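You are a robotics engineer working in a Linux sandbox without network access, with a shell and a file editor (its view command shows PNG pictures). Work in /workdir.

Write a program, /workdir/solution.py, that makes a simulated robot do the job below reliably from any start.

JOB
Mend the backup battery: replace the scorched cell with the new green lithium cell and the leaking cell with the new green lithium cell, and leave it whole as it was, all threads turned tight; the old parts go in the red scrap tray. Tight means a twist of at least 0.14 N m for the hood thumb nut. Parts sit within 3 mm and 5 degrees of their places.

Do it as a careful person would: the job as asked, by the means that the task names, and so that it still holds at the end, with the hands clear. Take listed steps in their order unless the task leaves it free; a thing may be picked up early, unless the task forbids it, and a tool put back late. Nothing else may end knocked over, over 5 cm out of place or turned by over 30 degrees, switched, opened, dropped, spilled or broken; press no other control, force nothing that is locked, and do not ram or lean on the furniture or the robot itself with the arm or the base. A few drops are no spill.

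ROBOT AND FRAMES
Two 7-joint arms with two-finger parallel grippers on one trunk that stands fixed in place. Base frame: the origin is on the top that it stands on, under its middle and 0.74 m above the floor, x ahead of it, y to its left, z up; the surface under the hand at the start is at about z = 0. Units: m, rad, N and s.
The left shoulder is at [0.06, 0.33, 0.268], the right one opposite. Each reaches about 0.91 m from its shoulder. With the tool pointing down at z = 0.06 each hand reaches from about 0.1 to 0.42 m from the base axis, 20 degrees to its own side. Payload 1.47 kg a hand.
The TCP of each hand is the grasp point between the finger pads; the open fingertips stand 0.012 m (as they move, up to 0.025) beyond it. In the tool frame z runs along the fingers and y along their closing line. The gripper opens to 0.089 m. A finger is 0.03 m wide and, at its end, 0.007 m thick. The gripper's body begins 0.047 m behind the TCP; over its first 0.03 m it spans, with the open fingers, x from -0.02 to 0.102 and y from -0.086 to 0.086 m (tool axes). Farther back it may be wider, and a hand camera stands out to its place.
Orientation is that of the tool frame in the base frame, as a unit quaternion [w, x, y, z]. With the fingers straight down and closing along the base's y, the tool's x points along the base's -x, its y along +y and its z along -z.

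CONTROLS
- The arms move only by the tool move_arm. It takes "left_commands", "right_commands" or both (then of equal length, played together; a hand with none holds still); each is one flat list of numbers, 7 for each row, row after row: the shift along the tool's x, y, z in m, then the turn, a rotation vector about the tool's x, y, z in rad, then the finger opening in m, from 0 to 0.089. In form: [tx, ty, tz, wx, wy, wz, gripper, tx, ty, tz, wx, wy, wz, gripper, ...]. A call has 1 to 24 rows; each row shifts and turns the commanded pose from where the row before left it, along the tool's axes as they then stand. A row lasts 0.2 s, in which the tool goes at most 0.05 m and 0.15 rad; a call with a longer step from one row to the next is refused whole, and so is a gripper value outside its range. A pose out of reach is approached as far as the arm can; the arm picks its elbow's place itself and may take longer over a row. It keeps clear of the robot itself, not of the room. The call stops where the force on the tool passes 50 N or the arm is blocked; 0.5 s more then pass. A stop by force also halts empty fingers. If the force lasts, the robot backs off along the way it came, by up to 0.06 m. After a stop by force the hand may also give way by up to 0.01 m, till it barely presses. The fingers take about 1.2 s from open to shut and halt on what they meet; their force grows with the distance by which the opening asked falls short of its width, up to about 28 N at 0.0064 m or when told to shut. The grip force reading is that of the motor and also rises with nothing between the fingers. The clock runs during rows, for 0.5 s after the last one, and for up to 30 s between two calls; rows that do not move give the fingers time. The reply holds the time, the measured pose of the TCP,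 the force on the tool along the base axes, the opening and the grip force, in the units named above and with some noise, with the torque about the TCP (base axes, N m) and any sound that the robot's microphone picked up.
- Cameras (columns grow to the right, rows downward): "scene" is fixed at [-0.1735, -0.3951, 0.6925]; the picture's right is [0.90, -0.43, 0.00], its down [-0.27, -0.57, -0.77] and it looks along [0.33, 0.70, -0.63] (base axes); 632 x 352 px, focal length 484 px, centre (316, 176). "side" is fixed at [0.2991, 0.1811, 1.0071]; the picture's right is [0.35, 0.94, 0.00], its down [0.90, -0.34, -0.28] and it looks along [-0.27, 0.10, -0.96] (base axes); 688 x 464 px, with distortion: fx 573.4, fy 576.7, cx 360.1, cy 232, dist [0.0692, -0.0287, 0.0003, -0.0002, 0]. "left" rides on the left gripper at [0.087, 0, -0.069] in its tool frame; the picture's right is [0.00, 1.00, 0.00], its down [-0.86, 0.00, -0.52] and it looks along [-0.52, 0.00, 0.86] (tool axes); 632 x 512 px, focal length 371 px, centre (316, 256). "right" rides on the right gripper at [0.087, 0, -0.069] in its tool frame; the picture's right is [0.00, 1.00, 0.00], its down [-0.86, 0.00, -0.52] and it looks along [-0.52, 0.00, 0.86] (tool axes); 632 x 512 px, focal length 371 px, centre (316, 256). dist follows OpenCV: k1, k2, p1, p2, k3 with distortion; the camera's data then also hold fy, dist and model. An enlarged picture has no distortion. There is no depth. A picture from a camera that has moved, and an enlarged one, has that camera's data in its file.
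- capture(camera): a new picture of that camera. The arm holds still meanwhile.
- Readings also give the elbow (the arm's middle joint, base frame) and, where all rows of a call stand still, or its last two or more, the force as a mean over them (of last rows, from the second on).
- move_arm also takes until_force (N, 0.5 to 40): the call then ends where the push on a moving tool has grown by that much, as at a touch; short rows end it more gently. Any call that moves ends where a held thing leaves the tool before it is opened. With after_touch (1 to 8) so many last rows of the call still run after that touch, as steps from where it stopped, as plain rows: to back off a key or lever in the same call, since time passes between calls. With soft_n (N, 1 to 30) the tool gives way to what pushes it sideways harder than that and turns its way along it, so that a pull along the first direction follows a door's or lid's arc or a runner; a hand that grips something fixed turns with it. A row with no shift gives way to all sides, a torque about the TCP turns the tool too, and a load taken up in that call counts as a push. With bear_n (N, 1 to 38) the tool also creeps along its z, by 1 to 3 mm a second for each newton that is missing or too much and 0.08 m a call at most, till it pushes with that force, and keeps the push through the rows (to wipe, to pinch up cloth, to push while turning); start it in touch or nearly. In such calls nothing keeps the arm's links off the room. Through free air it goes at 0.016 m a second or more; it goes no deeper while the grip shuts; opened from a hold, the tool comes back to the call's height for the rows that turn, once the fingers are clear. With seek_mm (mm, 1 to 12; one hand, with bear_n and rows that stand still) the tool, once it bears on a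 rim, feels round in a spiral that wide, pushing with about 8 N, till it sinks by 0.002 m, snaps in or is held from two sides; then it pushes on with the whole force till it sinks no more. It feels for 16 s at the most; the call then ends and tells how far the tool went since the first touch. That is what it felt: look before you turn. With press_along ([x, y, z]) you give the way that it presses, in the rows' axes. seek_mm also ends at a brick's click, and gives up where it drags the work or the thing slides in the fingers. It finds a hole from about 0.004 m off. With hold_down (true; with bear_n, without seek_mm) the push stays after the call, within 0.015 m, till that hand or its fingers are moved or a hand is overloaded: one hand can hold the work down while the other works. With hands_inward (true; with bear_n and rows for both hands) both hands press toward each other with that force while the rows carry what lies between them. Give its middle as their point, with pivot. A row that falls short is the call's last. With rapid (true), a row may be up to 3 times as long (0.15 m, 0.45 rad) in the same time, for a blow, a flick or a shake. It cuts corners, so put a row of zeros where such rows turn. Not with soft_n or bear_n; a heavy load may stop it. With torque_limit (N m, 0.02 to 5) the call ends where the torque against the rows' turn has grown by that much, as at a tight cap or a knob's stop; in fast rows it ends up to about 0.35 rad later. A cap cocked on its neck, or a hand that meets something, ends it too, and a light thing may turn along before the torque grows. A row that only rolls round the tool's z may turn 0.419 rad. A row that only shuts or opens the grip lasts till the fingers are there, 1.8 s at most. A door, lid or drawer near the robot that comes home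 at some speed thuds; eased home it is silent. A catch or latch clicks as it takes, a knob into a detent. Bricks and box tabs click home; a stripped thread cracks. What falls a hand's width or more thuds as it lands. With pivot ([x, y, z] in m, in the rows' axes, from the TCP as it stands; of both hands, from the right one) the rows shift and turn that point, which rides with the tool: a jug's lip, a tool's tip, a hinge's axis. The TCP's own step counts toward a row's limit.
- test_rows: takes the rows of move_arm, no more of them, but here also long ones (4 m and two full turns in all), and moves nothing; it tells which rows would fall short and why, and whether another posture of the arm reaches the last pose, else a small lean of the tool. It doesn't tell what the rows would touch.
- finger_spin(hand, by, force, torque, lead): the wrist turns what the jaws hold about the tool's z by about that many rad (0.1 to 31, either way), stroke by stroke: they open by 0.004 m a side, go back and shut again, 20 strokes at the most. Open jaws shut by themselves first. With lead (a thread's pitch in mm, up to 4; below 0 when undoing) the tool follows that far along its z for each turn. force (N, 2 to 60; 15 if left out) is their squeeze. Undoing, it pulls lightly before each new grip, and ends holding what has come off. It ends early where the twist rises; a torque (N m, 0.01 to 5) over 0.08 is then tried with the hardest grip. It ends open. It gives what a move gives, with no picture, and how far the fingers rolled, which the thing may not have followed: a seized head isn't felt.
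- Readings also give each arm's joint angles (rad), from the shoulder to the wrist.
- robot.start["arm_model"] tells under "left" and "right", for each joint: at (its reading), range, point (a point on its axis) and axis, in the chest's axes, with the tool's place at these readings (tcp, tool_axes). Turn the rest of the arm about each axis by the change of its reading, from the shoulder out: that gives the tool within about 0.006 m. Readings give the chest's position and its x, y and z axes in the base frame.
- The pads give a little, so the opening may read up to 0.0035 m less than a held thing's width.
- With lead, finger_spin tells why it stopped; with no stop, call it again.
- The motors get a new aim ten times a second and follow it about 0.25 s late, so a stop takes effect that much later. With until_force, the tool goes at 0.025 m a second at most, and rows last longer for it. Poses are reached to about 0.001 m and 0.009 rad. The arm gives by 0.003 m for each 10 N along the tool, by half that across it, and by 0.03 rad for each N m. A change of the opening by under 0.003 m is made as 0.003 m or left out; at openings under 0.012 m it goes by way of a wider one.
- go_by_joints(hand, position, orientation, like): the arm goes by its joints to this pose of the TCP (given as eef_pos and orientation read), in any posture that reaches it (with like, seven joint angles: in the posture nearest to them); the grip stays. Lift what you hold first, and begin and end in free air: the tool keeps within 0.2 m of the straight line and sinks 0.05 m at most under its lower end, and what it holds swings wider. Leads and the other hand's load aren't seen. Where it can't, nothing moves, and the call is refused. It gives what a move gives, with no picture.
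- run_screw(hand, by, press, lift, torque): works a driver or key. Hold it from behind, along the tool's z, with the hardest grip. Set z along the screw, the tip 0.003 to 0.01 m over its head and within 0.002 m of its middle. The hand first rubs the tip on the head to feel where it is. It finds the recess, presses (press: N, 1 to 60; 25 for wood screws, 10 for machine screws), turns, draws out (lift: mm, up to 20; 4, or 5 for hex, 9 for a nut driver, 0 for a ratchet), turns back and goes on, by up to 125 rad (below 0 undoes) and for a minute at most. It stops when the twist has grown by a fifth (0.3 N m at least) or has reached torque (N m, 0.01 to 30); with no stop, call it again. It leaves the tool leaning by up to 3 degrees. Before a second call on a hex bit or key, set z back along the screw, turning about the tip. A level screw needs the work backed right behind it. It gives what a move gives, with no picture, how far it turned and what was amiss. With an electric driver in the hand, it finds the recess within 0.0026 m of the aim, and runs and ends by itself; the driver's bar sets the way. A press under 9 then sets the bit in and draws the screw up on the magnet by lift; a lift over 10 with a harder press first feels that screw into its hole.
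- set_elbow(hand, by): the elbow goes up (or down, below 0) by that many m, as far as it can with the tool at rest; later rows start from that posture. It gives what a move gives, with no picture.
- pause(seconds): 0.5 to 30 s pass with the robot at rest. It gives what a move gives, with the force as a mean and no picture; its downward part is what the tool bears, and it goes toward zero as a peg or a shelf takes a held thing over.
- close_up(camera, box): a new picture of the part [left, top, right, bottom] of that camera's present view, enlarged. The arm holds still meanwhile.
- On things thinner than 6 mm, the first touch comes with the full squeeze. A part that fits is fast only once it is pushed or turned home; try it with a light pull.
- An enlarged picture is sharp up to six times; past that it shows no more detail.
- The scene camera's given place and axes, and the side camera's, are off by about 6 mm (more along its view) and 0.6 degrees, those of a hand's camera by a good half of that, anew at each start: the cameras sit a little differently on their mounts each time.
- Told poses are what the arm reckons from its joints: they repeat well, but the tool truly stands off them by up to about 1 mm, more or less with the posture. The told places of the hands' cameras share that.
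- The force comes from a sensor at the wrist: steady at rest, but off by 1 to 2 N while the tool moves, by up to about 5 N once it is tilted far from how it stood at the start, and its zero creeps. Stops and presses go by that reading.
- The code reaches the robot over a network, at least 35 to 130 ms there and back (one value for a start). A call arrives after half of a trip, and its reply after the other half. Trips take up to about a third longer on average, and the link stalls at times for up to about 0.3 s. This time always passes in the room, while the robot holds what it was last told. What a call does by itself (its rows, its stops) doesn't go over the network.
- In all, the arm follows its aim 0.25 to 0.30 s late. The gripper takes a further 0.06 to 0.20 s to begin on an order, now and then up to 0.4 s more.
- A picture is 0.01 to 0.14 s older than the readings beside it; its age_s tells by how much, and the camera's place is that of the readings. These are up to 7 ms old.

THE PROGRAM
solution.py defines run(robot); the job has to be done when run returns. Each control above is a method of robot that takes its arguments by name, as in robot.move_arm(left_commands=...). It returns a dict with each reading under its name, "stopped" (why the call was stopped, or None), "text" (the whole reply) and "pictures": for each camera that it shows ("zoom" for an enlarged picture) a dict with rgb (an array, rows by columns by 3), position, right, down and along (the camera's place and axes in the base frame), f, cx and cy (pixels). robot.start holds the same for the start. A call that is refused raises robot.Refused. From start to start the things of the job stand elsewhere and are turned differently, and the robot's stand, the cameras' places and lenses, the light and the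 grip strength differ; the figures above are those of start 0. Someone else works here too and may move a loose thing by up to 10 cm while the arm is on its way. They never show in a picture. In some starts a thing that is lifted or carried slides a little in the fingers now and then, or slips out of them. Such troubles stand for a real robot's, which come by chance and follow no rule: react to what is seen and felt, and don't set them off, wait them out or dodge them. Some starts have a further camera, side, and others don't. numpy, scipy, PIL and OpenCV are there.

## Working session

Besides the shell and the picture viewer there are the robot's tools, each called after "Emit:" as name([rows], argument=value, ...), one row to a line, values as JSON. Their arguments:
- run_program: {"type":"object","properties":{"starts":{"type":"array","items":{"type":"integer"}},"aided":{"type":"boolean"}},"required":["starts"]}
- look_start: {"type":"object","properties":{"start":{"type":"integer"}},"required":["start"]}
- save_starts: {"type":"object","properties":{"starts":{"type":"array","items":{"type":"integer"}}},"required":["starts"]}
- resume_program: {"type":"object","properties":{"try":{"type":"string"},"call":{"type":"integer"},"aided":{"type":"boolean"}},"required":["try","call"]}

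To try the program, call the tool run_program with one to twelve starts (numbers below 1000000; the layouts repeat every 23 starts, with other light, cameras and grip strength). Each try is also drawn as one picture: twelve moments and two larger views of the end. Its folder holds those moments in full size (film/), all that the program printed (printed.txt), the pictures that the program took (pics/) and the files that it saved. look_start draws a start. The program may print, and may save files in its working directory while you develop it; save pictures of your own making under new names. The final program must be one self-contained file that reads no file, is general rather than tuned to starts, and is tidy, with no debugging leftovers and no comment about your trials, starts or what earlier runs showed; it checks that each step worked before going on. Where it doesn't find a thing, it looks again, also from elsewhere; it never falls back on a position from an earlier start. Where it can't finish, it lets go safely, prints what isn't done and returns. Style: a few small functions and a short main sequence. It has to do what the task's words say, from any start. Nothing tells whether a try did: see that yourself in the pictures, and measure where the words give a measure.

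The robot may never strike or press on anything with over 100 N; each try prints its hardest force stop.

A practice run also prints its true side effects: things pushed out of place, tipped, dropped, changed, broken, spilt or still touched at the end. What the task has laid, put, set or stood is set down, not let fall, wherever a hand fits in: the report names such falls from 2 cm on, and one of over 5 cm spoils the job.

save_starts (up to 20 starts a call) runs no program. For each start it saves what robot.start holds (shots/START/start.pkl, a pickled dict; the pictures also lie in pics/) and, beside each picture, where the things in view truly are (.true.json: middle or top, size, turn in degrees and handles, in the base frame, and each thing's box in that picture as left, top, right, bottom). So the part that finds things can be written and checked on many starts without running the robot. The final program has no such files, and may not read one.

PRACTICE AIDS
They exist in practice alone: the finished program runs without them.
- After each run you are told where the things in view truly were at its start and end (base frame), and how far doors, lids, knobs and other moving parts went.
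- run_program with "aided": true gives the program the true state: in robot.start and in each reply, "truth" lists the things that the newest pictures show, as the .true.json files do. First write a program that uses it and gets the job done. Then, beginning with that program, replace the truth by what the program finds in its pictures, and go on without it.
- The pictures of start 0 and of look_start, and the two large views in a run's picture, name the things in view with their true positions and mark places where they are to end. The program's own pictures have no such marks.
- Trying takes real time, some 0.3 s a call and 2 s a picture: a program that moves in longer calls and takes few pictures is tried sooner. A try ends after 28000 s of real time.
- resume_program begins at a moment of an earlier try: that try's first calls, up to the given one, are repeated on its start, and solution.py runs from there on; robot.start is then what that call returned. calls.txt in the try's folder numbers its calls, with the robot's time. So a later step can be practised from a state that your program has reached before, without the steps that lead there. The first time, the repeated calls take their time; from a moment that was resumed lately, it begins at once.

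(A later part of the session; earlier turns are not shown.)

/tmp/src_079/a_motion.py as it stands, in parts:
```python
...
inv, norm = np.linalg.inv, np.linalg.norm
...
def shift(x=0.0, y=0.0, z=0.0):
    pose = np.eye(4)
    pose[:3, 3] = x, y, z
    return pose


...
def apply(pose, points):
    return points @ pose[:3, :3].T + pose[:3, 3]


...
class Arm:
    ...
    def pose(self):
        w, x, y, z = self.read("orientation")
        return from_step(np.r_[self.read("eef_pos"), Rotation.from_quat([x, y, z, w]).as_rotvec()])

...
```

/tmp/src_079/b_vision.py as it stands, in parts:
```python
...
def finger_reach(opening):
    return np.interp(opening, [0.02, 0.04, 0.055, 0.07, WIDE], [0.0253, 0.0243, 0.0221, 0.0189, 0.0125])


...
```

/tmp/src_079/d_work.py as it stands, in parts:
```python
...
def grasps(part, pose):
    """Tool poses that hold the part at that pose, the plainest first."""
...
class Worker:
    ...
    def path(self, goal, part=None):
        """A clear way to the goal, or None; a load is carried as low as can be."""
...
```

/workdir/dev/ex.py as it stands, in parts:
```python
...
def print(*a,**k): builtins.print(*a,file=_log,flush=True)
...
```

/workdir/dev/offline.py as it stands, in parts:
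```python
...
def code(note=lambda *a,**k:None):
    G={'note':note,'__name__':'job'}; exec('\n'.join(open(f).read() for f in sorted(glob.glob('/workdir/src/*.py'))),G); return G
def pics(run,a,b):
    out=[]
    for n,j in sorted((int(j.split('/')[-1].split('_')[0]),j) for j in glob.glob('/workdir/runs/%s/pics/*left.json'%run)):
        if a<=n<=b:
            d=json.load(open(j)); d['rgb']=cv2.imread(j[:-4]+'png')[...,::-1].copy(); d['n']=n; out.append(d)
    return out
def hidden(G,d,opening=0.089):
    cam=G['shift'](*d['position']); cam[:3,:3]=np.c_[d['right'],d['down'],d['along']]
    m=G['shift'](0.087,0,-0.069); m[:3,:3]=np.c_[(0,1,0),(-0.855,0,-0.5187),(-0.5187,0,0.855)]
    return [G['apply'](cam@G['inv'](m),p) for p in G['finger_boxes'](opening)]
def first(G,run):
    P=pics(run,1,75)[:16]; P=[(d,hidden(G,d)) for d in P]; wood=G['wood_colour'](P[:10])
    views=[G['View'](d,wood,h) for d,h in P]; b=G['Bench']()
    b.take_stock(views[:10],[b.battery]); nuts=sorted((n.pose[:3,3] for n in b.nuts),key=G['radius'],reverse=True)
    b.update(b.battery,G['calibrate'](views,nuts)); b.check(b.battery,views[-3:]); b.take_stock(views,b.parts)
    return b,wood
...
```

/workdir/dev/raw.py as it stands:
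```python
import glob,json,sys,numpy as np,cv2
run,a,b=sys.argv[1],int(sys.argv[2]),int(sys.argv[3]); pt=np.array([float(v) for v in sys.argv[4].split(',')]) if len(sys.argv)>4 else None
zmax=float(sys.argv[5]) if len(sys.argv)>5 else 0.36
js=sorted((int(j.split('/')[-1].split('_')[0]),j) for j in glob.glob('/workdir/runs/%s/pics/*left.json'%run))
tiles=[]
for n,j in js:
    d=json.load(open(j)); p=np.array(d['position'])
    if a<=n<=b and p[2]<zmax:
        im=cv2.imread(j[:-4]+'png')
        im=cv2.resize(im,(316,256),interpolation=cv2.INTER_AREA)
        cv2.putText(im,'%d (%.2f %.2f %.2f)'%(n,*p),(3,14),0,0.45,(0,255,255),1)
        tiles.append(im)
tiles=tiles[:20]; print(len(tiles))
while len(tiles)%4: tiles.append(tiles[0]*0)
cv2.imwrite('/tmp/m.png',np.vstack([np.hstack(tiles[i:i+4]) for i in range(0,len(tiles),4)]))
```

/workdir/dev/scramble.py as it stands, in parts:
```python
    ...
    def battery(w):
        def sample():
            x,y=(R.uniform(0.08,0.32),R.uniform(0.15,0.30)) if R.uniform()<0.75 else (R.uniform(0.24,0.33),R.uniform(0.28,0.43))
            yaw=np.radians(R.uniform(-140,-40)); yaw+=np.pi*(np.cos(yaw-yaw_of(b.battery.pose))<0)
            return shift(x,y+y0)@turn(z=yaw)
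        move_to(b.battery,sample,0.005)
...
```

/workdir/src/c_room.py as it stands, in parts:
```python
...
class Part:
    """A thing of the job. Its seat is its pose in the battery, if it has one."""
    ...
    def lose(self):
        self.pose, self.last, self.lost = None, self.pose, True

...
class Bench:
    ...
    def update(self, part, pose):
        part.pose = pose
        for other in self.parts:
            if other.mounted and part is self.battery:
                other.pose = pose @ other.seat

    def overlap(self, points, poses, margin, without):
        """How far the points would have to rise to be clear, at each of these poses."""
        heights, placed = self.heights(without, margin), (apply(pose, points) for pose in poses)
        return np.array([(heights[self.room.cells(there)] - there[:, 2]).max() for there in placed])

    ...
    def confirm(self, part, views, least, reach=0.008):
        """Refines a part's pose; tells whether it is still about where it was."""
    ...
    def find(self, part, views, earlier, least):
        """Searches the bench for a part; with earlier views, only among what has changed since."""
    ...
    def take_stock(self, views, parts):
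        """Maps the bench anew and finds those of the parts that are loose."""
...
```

View /tmp/m213.png

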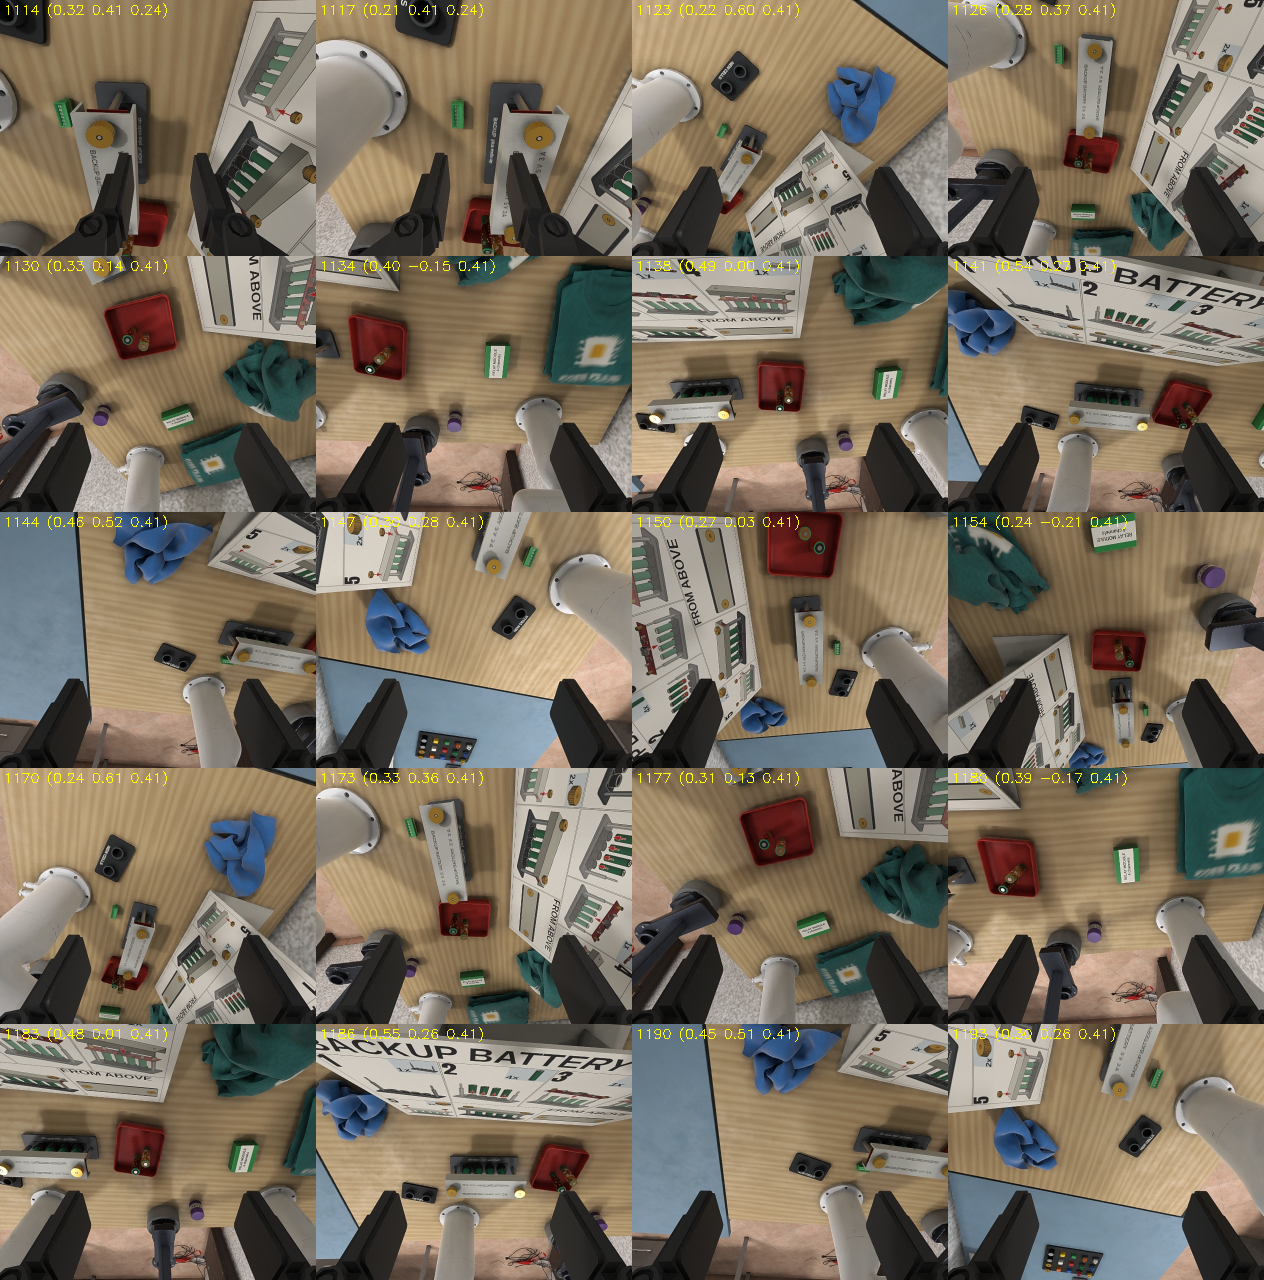

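```bash
cd /workdir; cat > /tmp/t213.py <<'E'
import sys; sys.path.insert(0,'dev')
import offline as o, numpy as np
np.set_printoptions(precision=3,suppress=True)
V=[False]
def note(*a,**k):
    if V[0]: print(*a)
G=o.code(note)
run='080_start213'
b,wood=o.first(G,run)
V[0]=True
b.find(b.terminal,b.first_views,(),0.33)
home=b.terminal.pose.copy(); print(home)
b.terminal.lost=True; b.parts=[b.battery,b.tray,b.holder,b.hood,b.board,*b.nuts,*b.cells,b.terminal]
for a in (1123,1170,1216):
    P=[d for d in o.pics(run,a,a+45) if d['position'][2]>0.39][:10]
    views=[G['View'](d,wood,o.hidden(G,d)) for d in P]
    b.take_stock(views,b.parts)
    print(a,G['to_step'](G['inv'](home)@b.terminal.pose))
E
time python3 /tmp/t213.py 2>&1 | cut -c1-250 | tail -50
```

```text
confirm terminal 0.3754691374637418 [-0.002 -0.037 -0.039] [0.187 0.303 0.021] 178.66346689021802
[[-1.    -0.023  0.     0.187]
 [ 0.023 -1.     0.     0.303]
 [ 0.     0.     1.     0.021]
 [ 0.     0.     0.     1.   ]]
confirm battery 0.5649100885276788 [-0.903  2.437  0.167] [0.258 0.251 0.   ] 86.73454235894278
confirm tray 0.7239440591606345 [-0.363  0.051 -0.203] [0.25  0.061 0.026] 78.54012255869007
confirm holder 0.6692358688894652 [ 0.249 -0.438 -0.381] [0.169 0.439 0.02 ] -106.76087532951297
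   tumbled? 0.37500484447843613 [0. 0. 1.] 0.07559524419280261
   tumbled? 0.39470671681508024 [0.662 0.121 0.74 ] 2.121227336942937
   tumbled? 0.3323512004678973 [-0.  0. -1.] 6.944307171916641
   tumbled? 0.4186440991513943 [ 0.248 -0.05  -0.967] 0.9673158982330694
confirm terminal 0.37500484447843613 [ 0.349 -0.045  1.006] [0.187 0.302 0.022] 177.8036213285175
find terminal (187 303 11 up1.0: 0.37) (189 302 16 up0.8: 0.37) (188 303 13 up0.4: 0.35) (207 -175 14 up1.0: 0.31) (249 -175 14 up1.0: 0.30) (206 -184 9 up0.0: 0.27) (231 -175 14 up1.0: 0.27) (215 -170 27 up1.0: 0.25) (250 -187 8 up0.0: 0.23) (231 -1
   tumbled? 0.3749244416691566 [0. 0. 1.] -0.16511197346585732
   tumbled? 0.3944255182999974 [0.662 0.12  0.74 ] 1.7832147448480877
   tumbled? 0.33161387145157456 [-0.  0. -1.] 2.2098850064795372
   tumbled? 0.42015643886144166 [ 0.276  0.015 -0.961] -4.096759092513936
confirm terminal 0.3749244416691566 [-0.114 -0.013 -0.259] [0.187 0.303 0.022] 177.7806488730539
1123 [-0.    -0.     0.001  0.     0.    -0.015]
confirm battery 0.5754628068809667 [ 0.061  0.174 -0.079] [0.258 0.251 0.   ] 86.88468252751667
confirm tray 0.7166017013534486 [0.074 0.051 0.063] [0.25  0.061 0.026] 78.40327982800028
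confirm holder 0.6677707953677737 [-0.266  0.186 -0.449] [0.169 0.439 0.019] -106.68975735613698
   tumbled? 0.38541424831778215 [0. 0. 1.] -0.5879543263617847
   tumbled? 0.39004284114407334 [0.715 0.008 0.699] 1.6398034680335916
   tumbled? 0.35291117091731306 [-0.  0. -1.] 1.6941597300642979
   tumbled? 0.4196421521290736 [ 0.192  0.087 -0.977] -2.641898158561584
confirm terminal 0.38541424831778215 [-0.175  0.076 -0.423] [0.187 0.303 0.021] 178.4448490589201
find terminal (187 303 10 up1.0: 0.39) (187 302 13 up-0.5: 0.36) (249 -175 14 up1.0: 0.32) (205 -180 13 up1.0: 0.31) (208 -176 13 up1.0: 0.30) (208 -180 13 up1.0: 0.29) (248 -179 10 up0.0: 0.28) (217 -175 14 up1.0: 0.28) (231 -184 10 up0.0: 0.24) (25
   tumbled? 0.3854805181312108 [0. 0. 1.] -0.4303855837996546
   tumbled? 0.3934224602116165 [ 0.62  -0.01   0.784] 0.5252975149537108
   tumbled? 0.3529106450390804 [-0.  0. -1.] 1.7690034762620817
   tumbled? 0.41922711672292445 [ 0.19   0.08  -0.978] -2.752936896331904
confirm terminal 0.3854805181312108 [-0.003 -0.034  0.081] [0.187 0.303 0.022] 178.56232547660923
1170 [-0.    -0.     0.     0.     0.    -0.002]
confirm battery 0.56038060069233 [-0.015 -0.056 -0.116] [ 0.258  0.251 -0.   ] 86.77823391197725
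confirm tray 0.7163494039542916 [ 0.071 -0.067 -0.203] [0.25  0.061 0.026] 78.31920510786632
confirm holder 0.6710070540258801 [ 0.277 -0.054 -0.06 ] [0.169 0.439 0.019] -106.6789415226021
   tumbled? 0.387488597203626 [0. 0. 1.] -0.46675731952019844
   tumbled? 0.39955788333693193 [0.615 0.031 0.788] -0.17292145228816647
   tumbled? 0.35878007132206546 [-0.  0. -1.] -0.7997959719198734
   tumbled? 0.4300116532684421 [ 0.23   0.011 -0.973] -3.7537561160860875
confirm terminal 0.387488597203626 [ 0.14   0.037 -0.036] [0.187 0.303 0.022] 178.7086349710572
find terminal (187 303 10 up1.0: 0.39) (190 304 10 up0.0: 0.33) (248 -175 14 up1.0: 0.31) (207 -175 17 up1.0: 0.30) (206 -175 14 up1.0: 0.30) (249 -184 5 up0.0: 0.29) (250 -179 10 up0.0: 0.29) (249 -183 10 up1.0: 0.28) (203 -184 10 up0.0: 0.28) (224 
   tumbled? 0.3875620729273188 [0. 0. 1.] -0.45728473005938675
   tumbled? 0.3995138151739961 [0.618 0.033 0.785] -0.24836986835130234
   tumbled? 0.35875060405913817 [-0.  0. -1.] -0.9871588418425108
   tumbled? 0.43028300127321256 [ 0.221 -0.027 -0.975] -3.422160501617871
confirm terminal 0.3875620729273188 [ 0.039 -0.03   0.101] [0.187 0.303 0.022] 178.67425552343616
1216 [-0. -0.  0.  0.  0.  0.]
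real	1m18.085s
user	1m17.793s
sys	0m1.077s
```

View /tmp/m220.png

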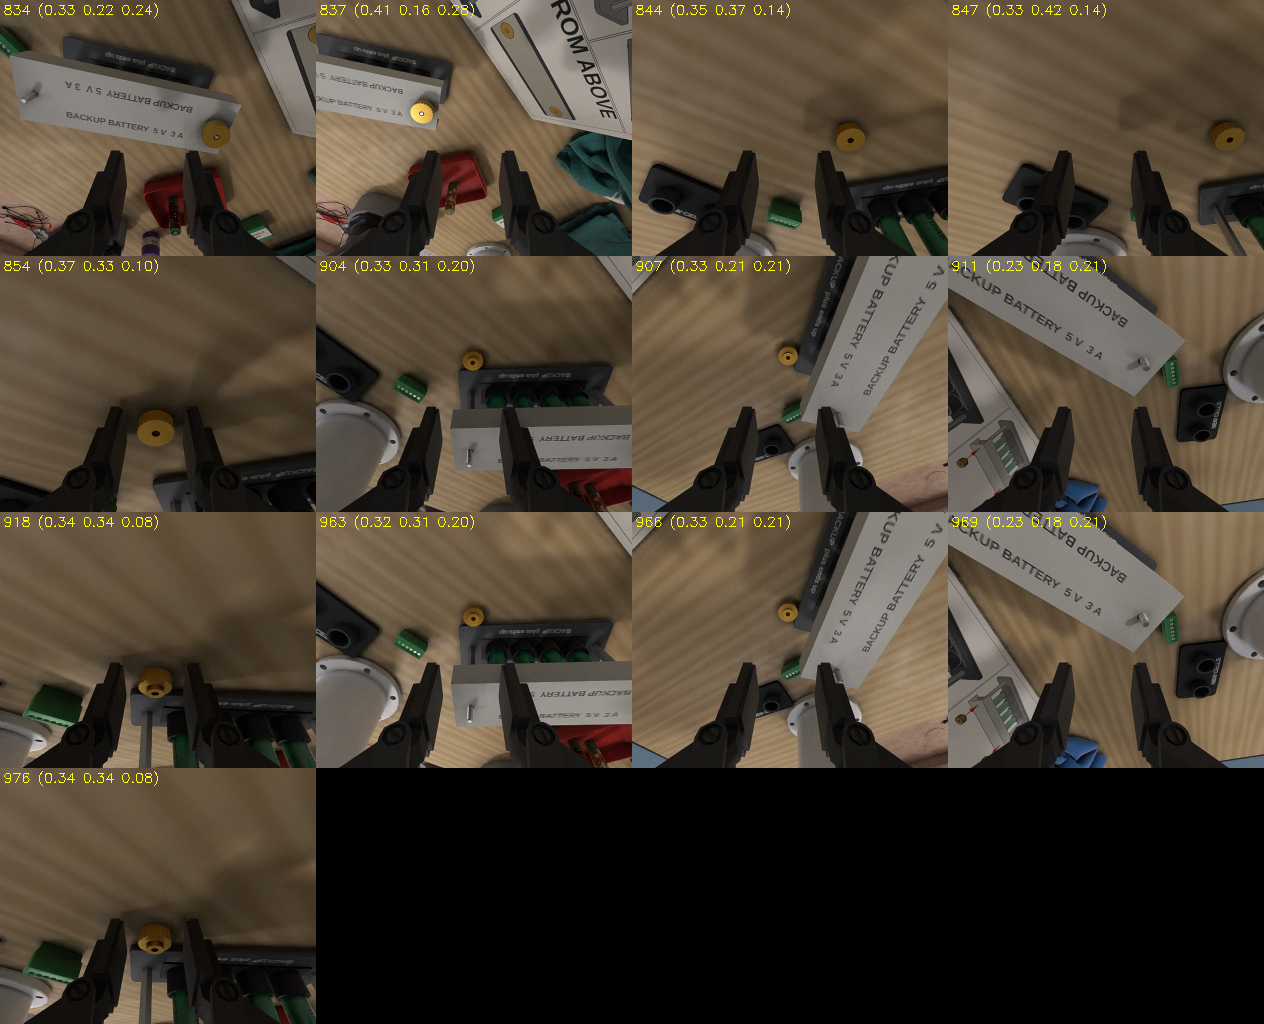

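```bash
cd /workdir; sed -n '915,924p' runs/080_start220/calls.txt | cut -c1-420; echo; python3 dev/raw.py 080_start220 1000 1330 0,0,0 0.13; cat src/a_motion.py
```

```text
915 1129.6 s move_arm
916 1129.7 s capture
917 1130.7 s test_rows
918 1131.5 s move_arm
919 1131.5 s test_rows
920 1136.3 s move_arm
921 1141.5 s move_arm
922 1142.5 s move_arm
923 1142.5 s capture
924 1144.6 s move_arm

9
import contextlib
import functools
import itertools

import cv2
import numpy as np
from scipy.ndimage import maximum_filter1d
from scipy.optimize import least_squares
from scipy.spatial import ConvexHull
from scipy.spatial.transform import Rotation

SHOULDER, MAST = np.array([0.06, 0.33]), np.zeros(2)
ROOMY = 0.20
WIDE, HIGH, MOST_ROLL = 0.089, 0.34, 2.65
DOWN = np.diag([-1.0, 1.0, -1.0, 1.0])
inv, norm = np.linalg.inv, np.linalg.norm


class Trouble(Exception):
    """A step did not work."""


class OutOfReach(Trouble):
    """The hand cannot get at a part."""


def shift(x=0.0, y=0.0, z=0.0):
    pose = np.eye(4)
    pose[:3, 3] = x, y, z
    return pose


def turn(x=0.0, y=0.0, z=0.0):
    pose = np.eye(4)
    pose[:3, :3] = Rotation.from_rotvec([x, y, z]).as_matrix()
    return pose


def from_step(step):
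    return shift(*step[:3]) @ turn(*step[3:6])


def to_step(pose):
    return np.r_[pose[:3, 3], Rotation.from_matrix(pose[:3, :3]).as_rotvec()]


def apply(pose, points):
    return points @ pose[:3, :3].T + pose[:3, 3]


def yaw_of(pose):
    return np.arctan2(-pose[..., 0, 1], pose[..., 1, 1])


def tool_pose(position, yaw, tilt=0.0):
    """Fingers down, camera looking along yaw; a positive tilt lowers the camera's side."""
    return shift(*position) @ turn(z=yaw) @ turn(y=-tilt) @ DOWN


def bearing(point):
    return np.arctan2(point[..., 1] - SHOULDER[1], point[..., 0] - SHOULDER[0])


def radius(point, centre=SHOULDER):
    return norm(point[..., :2] - centre, axis=-1)


def outward(pose, distance):
    """The pose moved away from the arm's column."""
    return shift(*(pose[:2, 3] - SHOULDER) * max(0, distance) / radius(pose[:3, 3])) @ pose


def wrist(pose):
    return pose[..., :3, 3] - 0.3 * pose[..., :3, 2]


def wrist_roll(pose):
    """The hand's yaw against the arm's bearing; the wrist cannot pass through zero."""
    return (bearing(wrist(pose)) - yaw_of(pose)) % (2 * np.pi)


def awkwardness(pose):
    """How far the wrist is rolled from its middle; far more where it comes too near the arm's column."""
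    too_near = radius(wrist(pose)) < 0.12 + 0.18 * norm(pose[..., :2, 2], axis=-1)
    return abs(wrist_roll(pose) - np.pi) + 10 * too_near


def spins(pose, count):
    return [pose @ turn(z=2 * np.pi * k / count) for k in range(count)]


def route(start, goal, height):
    """Poses up to that height, round the mast and the arm's column, and down to the goal."""
    def keep_off(point, ends, room):
        for centre in (MAST, SHOULDER):
            least = min(room, *(radius(np.array(ends), centre) + 3 * length * np.array([t, 1 - t])))
            point = centre + (point - centre) * max(1, least / radius(point, centre))
        return point

    wrists, tips = [wrist(start)[:2], wrist(goal)[:2]], [start[:2, 3], goal[:2, 3]]
    leans = [turn(z=-yaw_of(pose)) @ shift(*-pose[:3, 3]) @ pose for pose in (start, goal)]
    lean, length = to_step(inv(leans[0]) @ leans[1]), norm(wrists[1] - wrists[0])
    count = int(max(length / 0.05, abs(wrist_roll(goal) - wrist_roll(start)) / 0.5, norm(lean) / 0.3)) + 1
    poses = []
    for t in np.linspace(0, 1, count + 1):
        point = keep_off((1 - t) * wrists[0] + t * wrists[1], wrists, ROOMY)
        yaw = bearing(point) - (1 - t) * wrist_roll(start) - t * wrist_roll(goal)
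        attitude = turn(z=yaw) @ leans[0] @ from_step(t * lean)
        poses.append(shift(*keep_off(point - wrist(attitude)[:2], tips, 0.16), height) @ attitude)
    return poses + [goal]


class Arm:
    """Moves one arm to absolute poses and keeps track of its commanded pose."""

    def __init__(self, robot, side):
        self.robot, self.side, self.reply = robot, side, robot.start
        self.aim, self.opening = self.pose(), WIDE

    def read(self, name):
        return np.array(self.reply[f"{self.side}_{name}"])

    def pose(self):
        w, x, y, z = self.read("orientation")
        return from_step(np.r_[self.read("eef_pos"), Rotation.from_quat([x, y, z, w]).as_rotvec()])

    def commands(self, steps):
        return {f"{self.side}_commands": [float(v) for step in steps for v in (*step, self.opening)]}

    def send(self, steps, trust=0.0, **limits):
        """Plays rows; returns why they stopped, or None."""
        for first in range(0, len(steps), 24):
            self.reply = self.robot.move_arm(**self.commands(steps[first:first + 24]), **limits)
            for step in steps[first:first + 24]:
                self.aim = self.aim @ from_step(step)
            miss = to_step(inv(self.aim) @ self.pose())
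            if self.reply["stopped"] or norm(miss[:3]) > 0.006:
                self.aim = self.pose()
                return self.reply["stopped"] or "out of reach"
            self.aim = self.aim @ from_step(trust * miss)
        return None

    def move(self, poses, pace=0.045, trust=0.4, **limits):
        steps, here = [], self.aim
        for pose in poses:
            whole = to_step(inv(here) @ pose)
            count = int(max(norm(whole[:3]) / pace, norm(whole[3:]) / 0.14)) + 1
            back = turn(*-whole[3:] / count)[:3, :3]
            steps += [np.r_[np.linalg.matrix_power(back, k) @ whole[:3], whole[3:]] / count for k in range(count)]
            here = pose
        return self.send(steps, trust, **limits)

    def reaches(self, poses):
        steps = [to_step(inv(a) @ b) for a, b in zip([self.aim] + poses, poses)]
        return "every row is in reach" in self.robot.test_rows(**self.commands(steps))["text"]

    def fingers(self, opening):
        self.opening = opening
        self.send([np.zeros(6)])
        return float(self.read("gripper_width"))

    def straighten(self):
        """Brings the elbow back up over the line from the shoulder to the hand."""
        if abs(np.sin(self.read("joint angles")[2])) > 0.5:
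            self.reply = self.robot.set_elbow(hand=self.side, by=0.3)

    def take_posture(self, pose, joints):
        """Goes to the pose in the posture nearest to these angles, if there is a way; needs free air round the hand."""
        x, y, z, w = Rotation.from_matrix(pose[:3, :3]).as_quat().tolist()
        with contextlib.suppress(self.robot.Refused):
            self.reply = self.robot.go_by_joints(hand=self.side, position=pose[:3, 3].tolist(), orientation=[w, x, y, z],
                                                 like=list(map(float, joints)))
            self.aim = self.pose()

    def twisted(self):
        joints = self.read("joint angles")
        return abs(joints[0]) > 2 or abs(joints[2]) > 1.2 or abs(joints[4]) > 2 or joints[5] < 0

    def unfold(self):
        """Goes up, away from the shoulder, and turns a wound-up wrist or a twisted shoulder back."""
        for height, room in ((0.17, 0), (HIGH, 0.18)):
            self.move([outward(shift(z=max(0, height - self.aim[2, 3])) @ self.aim, room - radius(self.aim[:3, 3]))])
        wound, rest = self.read("joint angles")[6], tool_pose((0.25, 0.45, 0.38), np.pi)
        if abs(wound) > 2.2:
            self.move([self.aim @ turn(z=0.4 * wound)])
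        if self.twisted():
            self.move(route(self.aim, rest, 0.38))
            self.take_posture(rest, [-0.56, -0.8, 0, 2.3, 0, 1.6, -0.56])

    def swing_aside(self):
        """Leans the elbow to the side on which the folded arm can pass its own column."""
        joints = self.read("joint angles")
        if joints[2] > -0.1:
            self.take_posture(self.aim, joints + (joints[2] + 0.3) * np.array([0.7, 0, -1, 0, -1, 0, 0.7]))

    def felt(self):
        """Mean force and torque at rest."""
        self.send([np.zeros(6)] * 2)
        return np.r_[self.read("contact_force"), self.read("ft_torque")]
```

View /tmp/m.png

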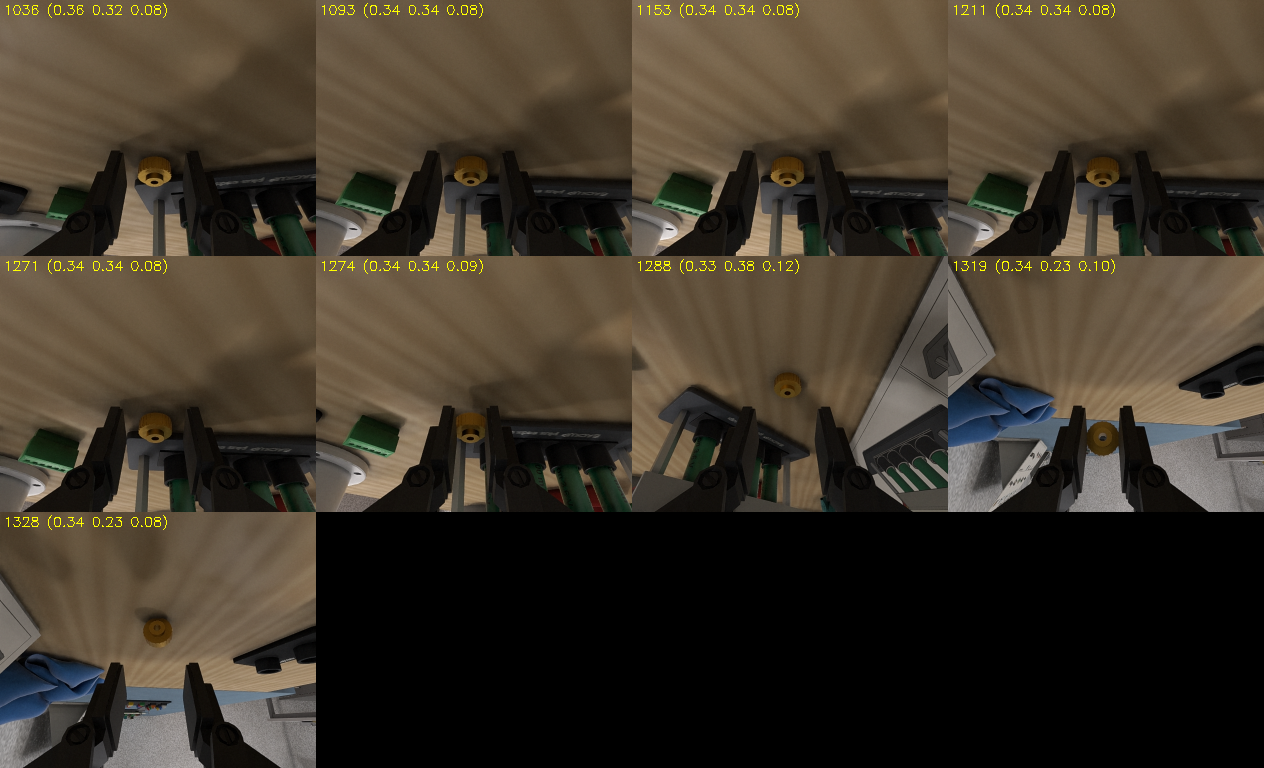

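```bash
cd /workdir; cat dev/knock.py | head -40; grep -l "stand back\|knock" runs/*/printed.txt | head -20; grep -n "def fit" -A28 src/b_vision.py; grep -n "def score" -A14 src/b_vision.py; grep -n "def hand_points" -B3 -A16 src/b_vision.py
```

```text
"""for each drop: where, distance to the terminal, and whether the terminal changed afterwards"""
import sys,re,glob,pickle,numpy as np
for f in sorted(sum((glob.glob(f'/workdir/runs/{a}*/log.txt') for a in sys.argv[1:]),[])):
    run=f[:-8]; T=[]
    for p in sorted(glob.glob(run+'/data/*.pkl')):
        d=pickle.load(open(p,'rb'))
        for o in d['truth'] or []:
            if 'terminal' in o['name']: T.append((int(p[-8:-4]),np.array(o['centre']),o))
    if not T: continue
    n=0; drops=[]
    for l in open(f):
        m=re.match(r'#(\d+) ',l)
        if m: n=int(m.group(1))
        m=re.match(r'INJECT slip (.*) \[(.*)\]',l)
        if m: drops.append((n,m.group(1),np.array(m.group(2).split(),float)))
        if 'left the tool' in l and 'STOP' in l: drops.append((n,'natural',np.array(eval(re.search(r' p (\[[^]]*\])',l).group(1)))))
    for n,k,p in drops:
        a=[t for t in T if t[0]<n]; b=[t for t in T if t[0]>n]
        if a and b: print(run[-12:],k.ljust(9),'z %.2f'%p[2],'d %.0f'%(np.linalg.norm(p[:2]-a[-1][1][:2])*1000),'HIT %.0f'%(np.linalg.norm(a[-1][1]-b[0][1])*1000)+' tipped'*int(b[0][1][2]<a[-1][1][2]-0.002) if np.linalg.norm(a[-1][1]-b[0][1])>0.002 else '')
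print(T[0][2],T[-1][2])
runs/072_start751/printed.txt
runs/080_start213/printed.txt
195:def fit(marks, views, guess, spread, tries=600):
196-    """The best pose within the spread (shifts and turns in the guess's axes) and its score."""
197-    def poses(steps):
198-        result = np.tile(np.eye(4), (len(steps), 1, 1))
199-        result[:, :3, 3], result[:, :3, :3] = steps[:, :3], Rotation.from_rotvec(steps[:, 3:]).as_matrix()
200-        return guess @ result
201-
202-    spread = np.array(spread)
203-    steps = rng.uniform(-1, 1, (tries, 6)) * rng.uniform(0, 1, (tries, 1)) ** 0.5 * spread
204-    steps[0] = 0
205-    steps = steps[best_of(marks, views, poses(steps), 40)]
206-    scores = score(marks, views, poses(steps))
207-    for _ in range(150):
208-        a, b, leader = steps[rng.permutation(40)], steps[rng.permutation(40)], np.argsort(-scores)[rng.integers(8, size=40)]
209-        trial = (steps + rng.uniform(0.3, 1, (40, 1)) * (steps[leader] - steps) + 0.6 * (a - b)).clip(-spread, spread)
210-        fresh = score(marks, views, poses(trial))
211-        steps[fresh > scores], scores = trial[fresh > scores], np.maximum(fresh, scores)
212-        if np.ptp(scores) < 0.001:
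213-            break
214-    return poses(steps)[scores.argmax()], scores.max()
215-
216-
217-def calibrate(views, nuts):
218-    """Finds how the camera sits on its mount, from two nuts seen in many views; returns the pose of the battery under them."""
219-    values = np.r_[np.zeros(6), np.ravel(nuts)]
220-    for reach in (0.014, 0.004):
221-        View.mount, sights = from_step(values), []
222-        for view, i in itertools.product(views, (6, 9)):
223-            pose, quality = fit(NUT, [view], shift(*values[i:i + 3]), [reach] * 3 + [0] * 3, 2500)
173:def score(marks, views, poses):
174-    """Geometric mean of how well the edges and each of the colours show, for each pose."""
175-    layers = np.unique(marks[:, 10])
176-    groups = np.float32(marks[:, 10:] == layers)
177-    shown, counted = 0, 0.04 * len(views) * groups.sum(0)
178-    for view in views:
179-        value, weight = view.match(marks, poses)
180-        shown, counted = shown + (value * weight) @ groups, counted + weight @ groups
181-    shares = np.where(layers < 0, 1, groups.sum(0) / max(1, (marks[:, 10] >= 0).sum()))
182-    return np.exp(np.log(0.03 + shown / counted) @ shares / shares.sum())
183-
184-
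185-def novelty(marks, views, earlier, poses):
186-    """The score, less what the same marks scored in earlier views, if there are any."""
187-    return score(marks, views, poses) - (score(marks, earlier, poses) if earlier else 0)
83-
84-
85-@functools.cache
86:def hand_points(opening):
87-    """Points on the fingers, their knuckles, the gripper's body, the camera and the wrist."""
88-    knuckles = 0.052 + 0.38 * opening
89-    return np.vstack([*finger_boxes(opening), box((-0.02, -knuckles, -0.077), (0.02, knuckles, -0.04)),
90-                      box((-0.02, -0.055, -0.077), (0.04, 0.055, -0.047)), box((0.04, -0.023, -0.105), (0.118, 0.023, -0.052)),
91-                      box((-0.06, -0.048, -0.33), (0.048, 0.048, -0.077), 0.015)])
92-
93-
94-@functools.cache
95-def hand_corners(opening):
96-    return hand_points(opening)[ConvexHull(hand_points(opening)).vertices]
97-
98-
99-def chroma(rgb):
100-    light = np.log(cv2.GaussianBlur(rgb.astype(np.float32), (0, 0), 1.0) + 6)
101-    return cv2.transform(light, np.array([(1, -1, 0), (0, 1, -1), (0, 1, 0)], np.float32))
102-
```

```bash
cd /workdir; cat > /tmp/t220.py <<'E'
import sys; sys.path.insert(0,'dev')
import offline as o, numpy as np
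np.set_printoptions(precision=4,suppress=True)
V=[False]
def note(*a,**k):
    if V[0]: print(*a)
G=o.code(note); globals().update({k:G[k] for k in ('shift','inv','turn','apply')})
run='080_start220'
b,wood=o.first(G,run)
nut=max(b.nuts,key=lambda n:n.pose[1,3])
b.parts=[b.battery,b.tray,b.holder,b.hood,b.board,*b.nuts,*b.cells]
nut.mounted=False; nut.lose()
for a,near,grip in ((869,(904,911),918),(1102,(1137,1148),1153)):
    P=[d for d in o.pics(run,a,a+36) if d['position'][2]>0.39][:10]
    b.take_stock([G['View'](d,wood,o.hidden(G,d)) for d in P],b.parts)
    P=o.pics(run,near[0],grip); views=[G['View'](d,wood,o.hidden(G,d,0.038)) for d in P]
    b.confirm(nut,views,0.2)
    print('nut',nut.pose[:3,3],nut.pose[:3,2],'in battery',apply(inv(b.battery.pose),nut.pose[:3,3]))
    d=P[-1]; cam=shift(*d['position']); cam[:3,:3]=np.c_[d['right'],d['down'],d['along']]
    m=shift(0.087,0,-0.069); m[:3,:3]=np.c_[(0,1,0),(-0.855,0,-0.5187),(-0.5187,0,0.855)]
    tool=cam@inv(m)
    tools=np.array(G['grasps'](nut,nut.pose)); i=np.argmin(abs(tools-tool).max((1,2))); print(i,abs(tools[i]-tool).max())
    for t in (tool,tools[i]):
        print([(w,mg,round(float(b.overlap(G['hand_points'](w),[t],mg,nut)[0]),4)) for w in (0.038,0.022) for mg in (0.004,0)])
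    ok=lambda w,mg:(b.overlap(G['hand_points'](w),tools,mg,nut)<=0)&(G['awkwardness'](tools)<2.65)
    print('open ok',np.flatnonzero(ok(0.038,0.004))); print('both ok',np.flatnonzero(ok(0.038,0.004)&ok(0.022,0.004))); print('narrow',np.flatnonzero(ok(0.03,0)&ok(0.022,0)))
E
time python3 /tmp/t220.py 2>&1 | cut -c1-250 | tail -50
```

```text
nut [0.2565 0.2629 0.    ] [ 0.  0. -1.] in battery [ 0.0703 -0.0423  0.0001]
127 0.02817877261635371
[(0.038, 0.004, -0.0041), (0.038, 0, -0.0044), (0.022, 0.004, -0.0033), (0.022, 0, -0.0034)]
[(0.038, 0.004, 0.0847), (0.038, 0, 0.0835), (0.022, 0.004, 0.0855), (0.022, 0, 0.0855)]
open ok [439 487]
both ok [439 487]
narrow [295 343 437 439 441 487]
nut [0.2569 0.2612 0.0003] [ 0.  0. -1.] in battery [ 0.0686 -0.0418  0.0003]
127 0.027168238093177255
[(0.038, 0.004, -0.0041), (0.038, 0, -0.0044), (0.022, 0.004, -0.0033), (0.022, 0, -0.0034)]
[(0.038, 0.004, 0.0848), (0.038, 0, 0.0835), (0.022, 0.004, 0.0856), (0.022, 0, 0.0856)]
open ok [439 487]
both ok [439 487]
narrow [295 343 437 439 441 487]
real	0m45.583s
user	0m45.409s
sys	0m0.743s
```

```bash
cd /workdir; cat dev/stub.sh; grep -n "def from_pics" -A26 dev/harness.py | head -90; cat > solution.py <<'E'
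def run(robot):
    print(robot.start['left_gripper_width'], robot.start['left_eef_pos'], robot.start['left_orientation'])
    r = robot.move_arm(left_commands=[0]*6+[0.0]); print(r['left_gripper_width'], r['left_contact_force'], r['left_eef_pos'])
    robot.capture(camera='left')
    r = robot.move_arm(left_commands=[0,0,-0.01,0,0,0,0.0]*2); print(r['left_gripper_width'], r['left_contact_force'], r['left_eef_pos'])
    robot.capture(camera='left')
E
```

```text
#!/bin/bash
# usage: stub.sh ["extra python keyword args"]
cat > /workdir/solution.py <<F
import sys
sys.path.insert(0,'/workdir/dev')
import harness
def run(robot): harness.main(robot,$1)
F
145:def from_pics(run,todo):
146-    """Resumes a try of the built program: the first survey is redone from its pictures."""
147-    def patch(G):
148-        import offline
149-        def mend(w):
150-            w.bench,w.wood=offline.first(G,run); b=w.bench; w.arm.opening=float(w.arm.read('gripper_width'))
151-            for p in b.nuts+b.spares: p.mounted=False; p.lose()
152-            G['attempt'](w,G['Worker'].survey)
153-            for p in b.nuts: G['attempt'](w,G['take_off'],p) if p.pose[2,2]<0.99 else None
154-        G['mend']=mend
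155-    return patch
156-
157:def from_pics2(run,bad):
158-    """Resumes a try of the built program at the board's mounting."""
159-    def patch(G):
160-        import offline
161-        def mend(w):
162-            w.bench,w.wood=offline.first(G,run); b=w.bench; w.arm.opening=float(w.arm.read('gripper_width'))
163-            for xy,new in zip(bad,b.spares):
164-                old=min(b.cells,key=lambda c:np.linalg.norm(c.pose[:2,3]-xy) if c.pose is not None else 9)
165-                new.seat,new.mounted,new.pose=old.seat,True,old.pose; old.seat,old.mounted=None,False; old.lose()
166-            for p in b.nuts+[b.hood,b.board]: p.mounted=False; p.lose()
167-            G['attempt'](w,G['Worker'].survey)
168-            for p in (b.board,b.hood): G['attempt'](w,G['mount'],p)
169-        G['mend']=mend
170-    return patch
```

Emit:
resume_program(try="080_start220", call=923)

```text
start 220: the program ran to its end; ended at 1145 s after 4 calls; force stops 0; side effects: none; picture: runs/081_start220/film.png
truly, at the start (base frame, m): backup battery base middle [0.272, 0.181, 0.054], turned -53.0 degrees; green lithium cell middle [0.245, 0.217, 0.043], turned -53.0 degrees; green lithium cell middle [0.224, 0.42, 0.033], turned 68.0 degrees; green lithium cell middle [0.281, 0.169, 0.043], turned -53.0 degrees; green lithium cell middle [0.145, 0.495, 0.033], turned 104.0 degrees; red contact board middle [0.272, 0.181, 0.083], turned -53.0 degrees; grey battery hood middle [0.272, 0.181, 0.082], turned -53.0 degrees; hood thumb nut middle [0.227, 0.24, 0.1], turned -53.0 degrees; hood thumb nut middle [0.316, 0.121, 0.1], turned -53.0 degrees; scorched cell middle [0.263, 0.193, 0.043], turned -53.0 degrees; leaking cell middle [0.299,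 0.145, 0.043], turned -53.0 degrees; red scrap tray top [0.189, -0.031, 0.004], turned 68.0 degrees; battery leaflet middle [0.491, 0.188, 0.133], turned -92.0 degrees; blue cloth middle [0.43, 0.525, 0.022], its own corners [[0.35, 0.565, 0.009], [0.375, 0.535, 0.001], [0.477, 0.426, 0.001], [0.423, 0.607, 0.006]], 21% lying open; teal t-shirt middle [0.479, -0.183, 0.035], its own corners (two of the hem, then the upper outer ends) [[0.56, -0.187, 0.002], [0.484, -0.206, 0.001], [0.463, -0.084, 0.001], [0.54, -0.256, 0.003]], the middle of its top edge [0.387, -0.13, 0.002], 17% lying open; red scrap tray middle [0.189, -0.031, 0.014], turned -112.0 degrees
truly, at the end (base frame, m): 
0.0376 [0.2678, 0.273, 0.0308] [0.048, 0.924, 0.359, -0.12]
0.0116 [0.4, 0.1, 5.0] [0.2689, 0.2728, 0.0326]
0.0 [-0.1, 0.3, 0.6] [0.271, 0.2764, 0.0489]
```

```bash
cd /workdir; cp /tmp/solution_079.py solution.py; ls runs | tail -2; ls runs/081*/pics | tail
```

```text
080_start226
081_start220
977_left.json
977_left.png
979_left.json
979_left.png
981_left.json
981_left.png
```

```bash
cd /workdir; grep -n "def finger_reach" -A12 src/b_vision.py; cat > /tmp/tg.py <<'E'
import sys; sys.path.insert(0,'dev')
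import offline as o, numpy as np, itertools
np.set_printoptions(precision=1,suppress=True,linewidth=200)
G=o.code(); globals().update({k:G[k] for k in ('shift','inv','turn','apply','Part','grasps','finger_reach')})
ways=[(0, 0), (0, 1), (0, -1), (0.26, 0), (0.52, 0), (0.52, 1), (-0.52, -1), (-0.26, 0), (0.13, 0), (-0.13, 0)]+[*itertools.product((0, 0.13, -0.13), (2, -2)), (0.26, 2), (-0.26, -2), (0.52, 2)]
nut=Part('nut')
for name,pose,w in (('upright',nut.upright,ways),('flipped',nut.flipped,[(-0.96, 0), (0.44, -1.3)]+ways),('stud',shift(z=0.107),ways)):
    pose=shift(0.3,0.3,0)@pose; T=grasps(nut,pose)[::24]
    print(name)
    for way,t in zip(w,T):
        c=apply(inv(t)@pose,np.array([0,0,-0.0045])); print('  ',way,'depth %.1f  x %.1f'%((finger_reach(0.022)-c[2])*1000,c[0]*1000))
pose=shift(0.3,0.3,0)@nut.lying
print(np.array([(finger_reach(0.022)-apply(inv(t)@pose,np.array([0,0,-0.0045]))[2])*1000 for t in grasps(nut,pose)])[::3])
E
python3 /tmp/tg.py; tail -3 runs/072_start751/printed.txt; ls runs/072_start751; python3 dev/knock.py 06 07 2>&1 | grep HIT
```

```text
74:def finger_reach(opening):
75-    return np.interp(opening, [0.02, 0.04, 0.055, 0.07, WIDE], [0.0253, 0.0243, 0.0221, 0.0189, 0.0125])
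76-
77-
78-def finger_boxes(opening):
79-    tip = finger_reach(opening)
80-    return [box((-0.015, side * (opening / 2 + inner), tip - back), (0.015, side * (opening / 2 + outer), tip - front))
81-            for side in (-1, 1)
82-            for inner, outer, front, back in ((0, 0.007, 0, 0.022), (0, 0.013, 0.022, 0.06), (0.005, 0.042, 0.045, 0.075))]
83-
84-
85-@functools.cache
86-def hand_points(opening):
upright
   (0, 0) depth 6.2  x 0.0
   (0, 1) depth 6.2  x -6.0
   (0, -1) depth 6.2  x 6.0
   (0.26, 0) depth 3.3  x 2.1
   (0.52, 0) depth 1.9  x 5.3
   (0.52, 1) depth -0.6  x 0.8
   (-0.52, -1) depth -0.6  x -0.8
   (-0.26, 0) depth 3.3  x -2.1
   (0.13, 0) depth 4.7  x 0.8
   (-0.13, 0) depth 4.7  x -0.8
   (0, 2) depth 6.2  x -12.0
   (0, -2) depth 6.2  x 12.0
   (0.13, 2) depth 3.2  x -10.9
   (0.13, -2) depth 6.2  x 12.6
   (-0.13, 2) depth 6.2  x -12.6
   (-0.13, -2) depth 3.2  x 10.9
   (0.26, 2) depth 0.3  x -9.1
   (-0.26, -2) depth 0.3  x 9.1
   (0.52, 2) depth -3.2  x -3.7
flipped
   (-0.96, 0) depth 1.9  x -13.3
   (0.44, -1.3) depth 1.5  x 12.4
   (0, 0) depth 2.5  x 0.0
   (0, 1) depth 2.5  x -6.0
   (0, -1) depth 2.5  x 6.0
   (0.26, 0) depth -0.6  x 3.1
   (0.52, 0) depth -1.5  x 7.3
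   (0.52, 1) depth -4.1  x 2.8
   (-0.52, -1) depth -4.1  x -2.8
   (-0.26, 0) depth -0.6  x -3.1
   (0.13, 0) depth 0.7  x 1.4
   (-0.13, 0) depth 0.7  x -1.4
   (0, 2) depth 2.5  x -12.0
   (0, -2) depth 2.5  x 12.0
   (0.13, 2) depth -0.8  x -10.4
   (0.13, -2) depth 2.3  x 13.2
   (-0.13, 2) depth 2.3  x -13.2
   (-0.13, -2) depth -0.8  x 10.4
   (0.26, 2) depth -3.6  x -8.1
   (-0.26, -2) depth -3.6  x 8.1
   (0.52, 2) depth -6.7  x -1.7
stud
   (0, 0) depth 6.2  x 0.0
   (0, 1) depth 6.2  x -6.0
   (0, -1) depth 6.2  x 6.0
   (0.26, 0) depth 6.4  x 1.3
   (0.52, 0) depth 6.9  x 2.5
   (0.52, 1) depth 6.9  x -3.5
   (-0.52, -1) depth 6.9  x 3.5
   (-0.26, 0) depth 6.4  x -1.3
   (0.13, 0) depth 6.2  x 0.6
   (-0.13, 0) depth 6.2  x -0.6
   (0, 2) depth 6.2  x -12.0
   (0, -2) depth 6.2  x 12.0
   (0.13, 2) depth 6.2  x -11.4
   (0.13, -2) depth 6.2  x 12.6
   (-0.13, 2) depth 6.2  x -12.6
   (-0.13, -2) depth 6.2  x 11.4
   (0.26, 2) depth 6.4  x -10.7
   (-0.26, -2) depth 6.4  x 10.7
   (0.52, 2) depth 6.9  x -9.5
[ 5.6  8.   7.1  9.   5.5  7.2  3.9  6.7  7.2  7.1  9.   8.7  2.1  8.  -0.2  2.3  5.1  6.   4.3  6.   5.8  4.3  6.   2.8  2.8  5.8  2.8  6.   5.6  6.   5.1 -0.9  6.3  4.3 -0.3  6.   4.3  6.   3.6
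  3.6  5.9  6.  -0.4  1.3  1.3  4.3  2.8  4.2  3.6  4.3 -0.7 -3.2  7.1  3.9  5.5  3.9  5.9  2.8  1.3 -0.3  6.7  6.7 -0.3  4.1  6.6 -0.2 -0.9  6.3  4.2  1.7 -2.6  8.9  7.   5.4  8.3  8.9  8.3  5.4
  5.6  8.1  2.8  4.3  0.5  8.6 -0.7  9.5 -0.5 10.3  1.5]
stand back terminal: the fingers missed the terminal
stand back terminal: the arm stopped: out of reach
The battery is mended.
calls.txt
data
film
film.png
log.txt
pics
printed.txt
solution.py
source.py
068_start707 new cell  z 0.15 d 56 HIT 21 tipped
068_start707 natural   z 0.16 d 69 HIT 22
068_start715 old cell  z 0.12 d 88 HIT 26 tipped
068_start722 natural   z 0.15 d 65 HIT 21 tipped
071_start728 board     z 0.14 d 164 HIT 18 tipped
071_start730 new cell  z 0.15 d 75 HIT 15 tipped
071_start730 board     z 0.19 d 107 HIT 5
071_start745 new cell  z 0.19 d 55 HIT 72 tipped
```

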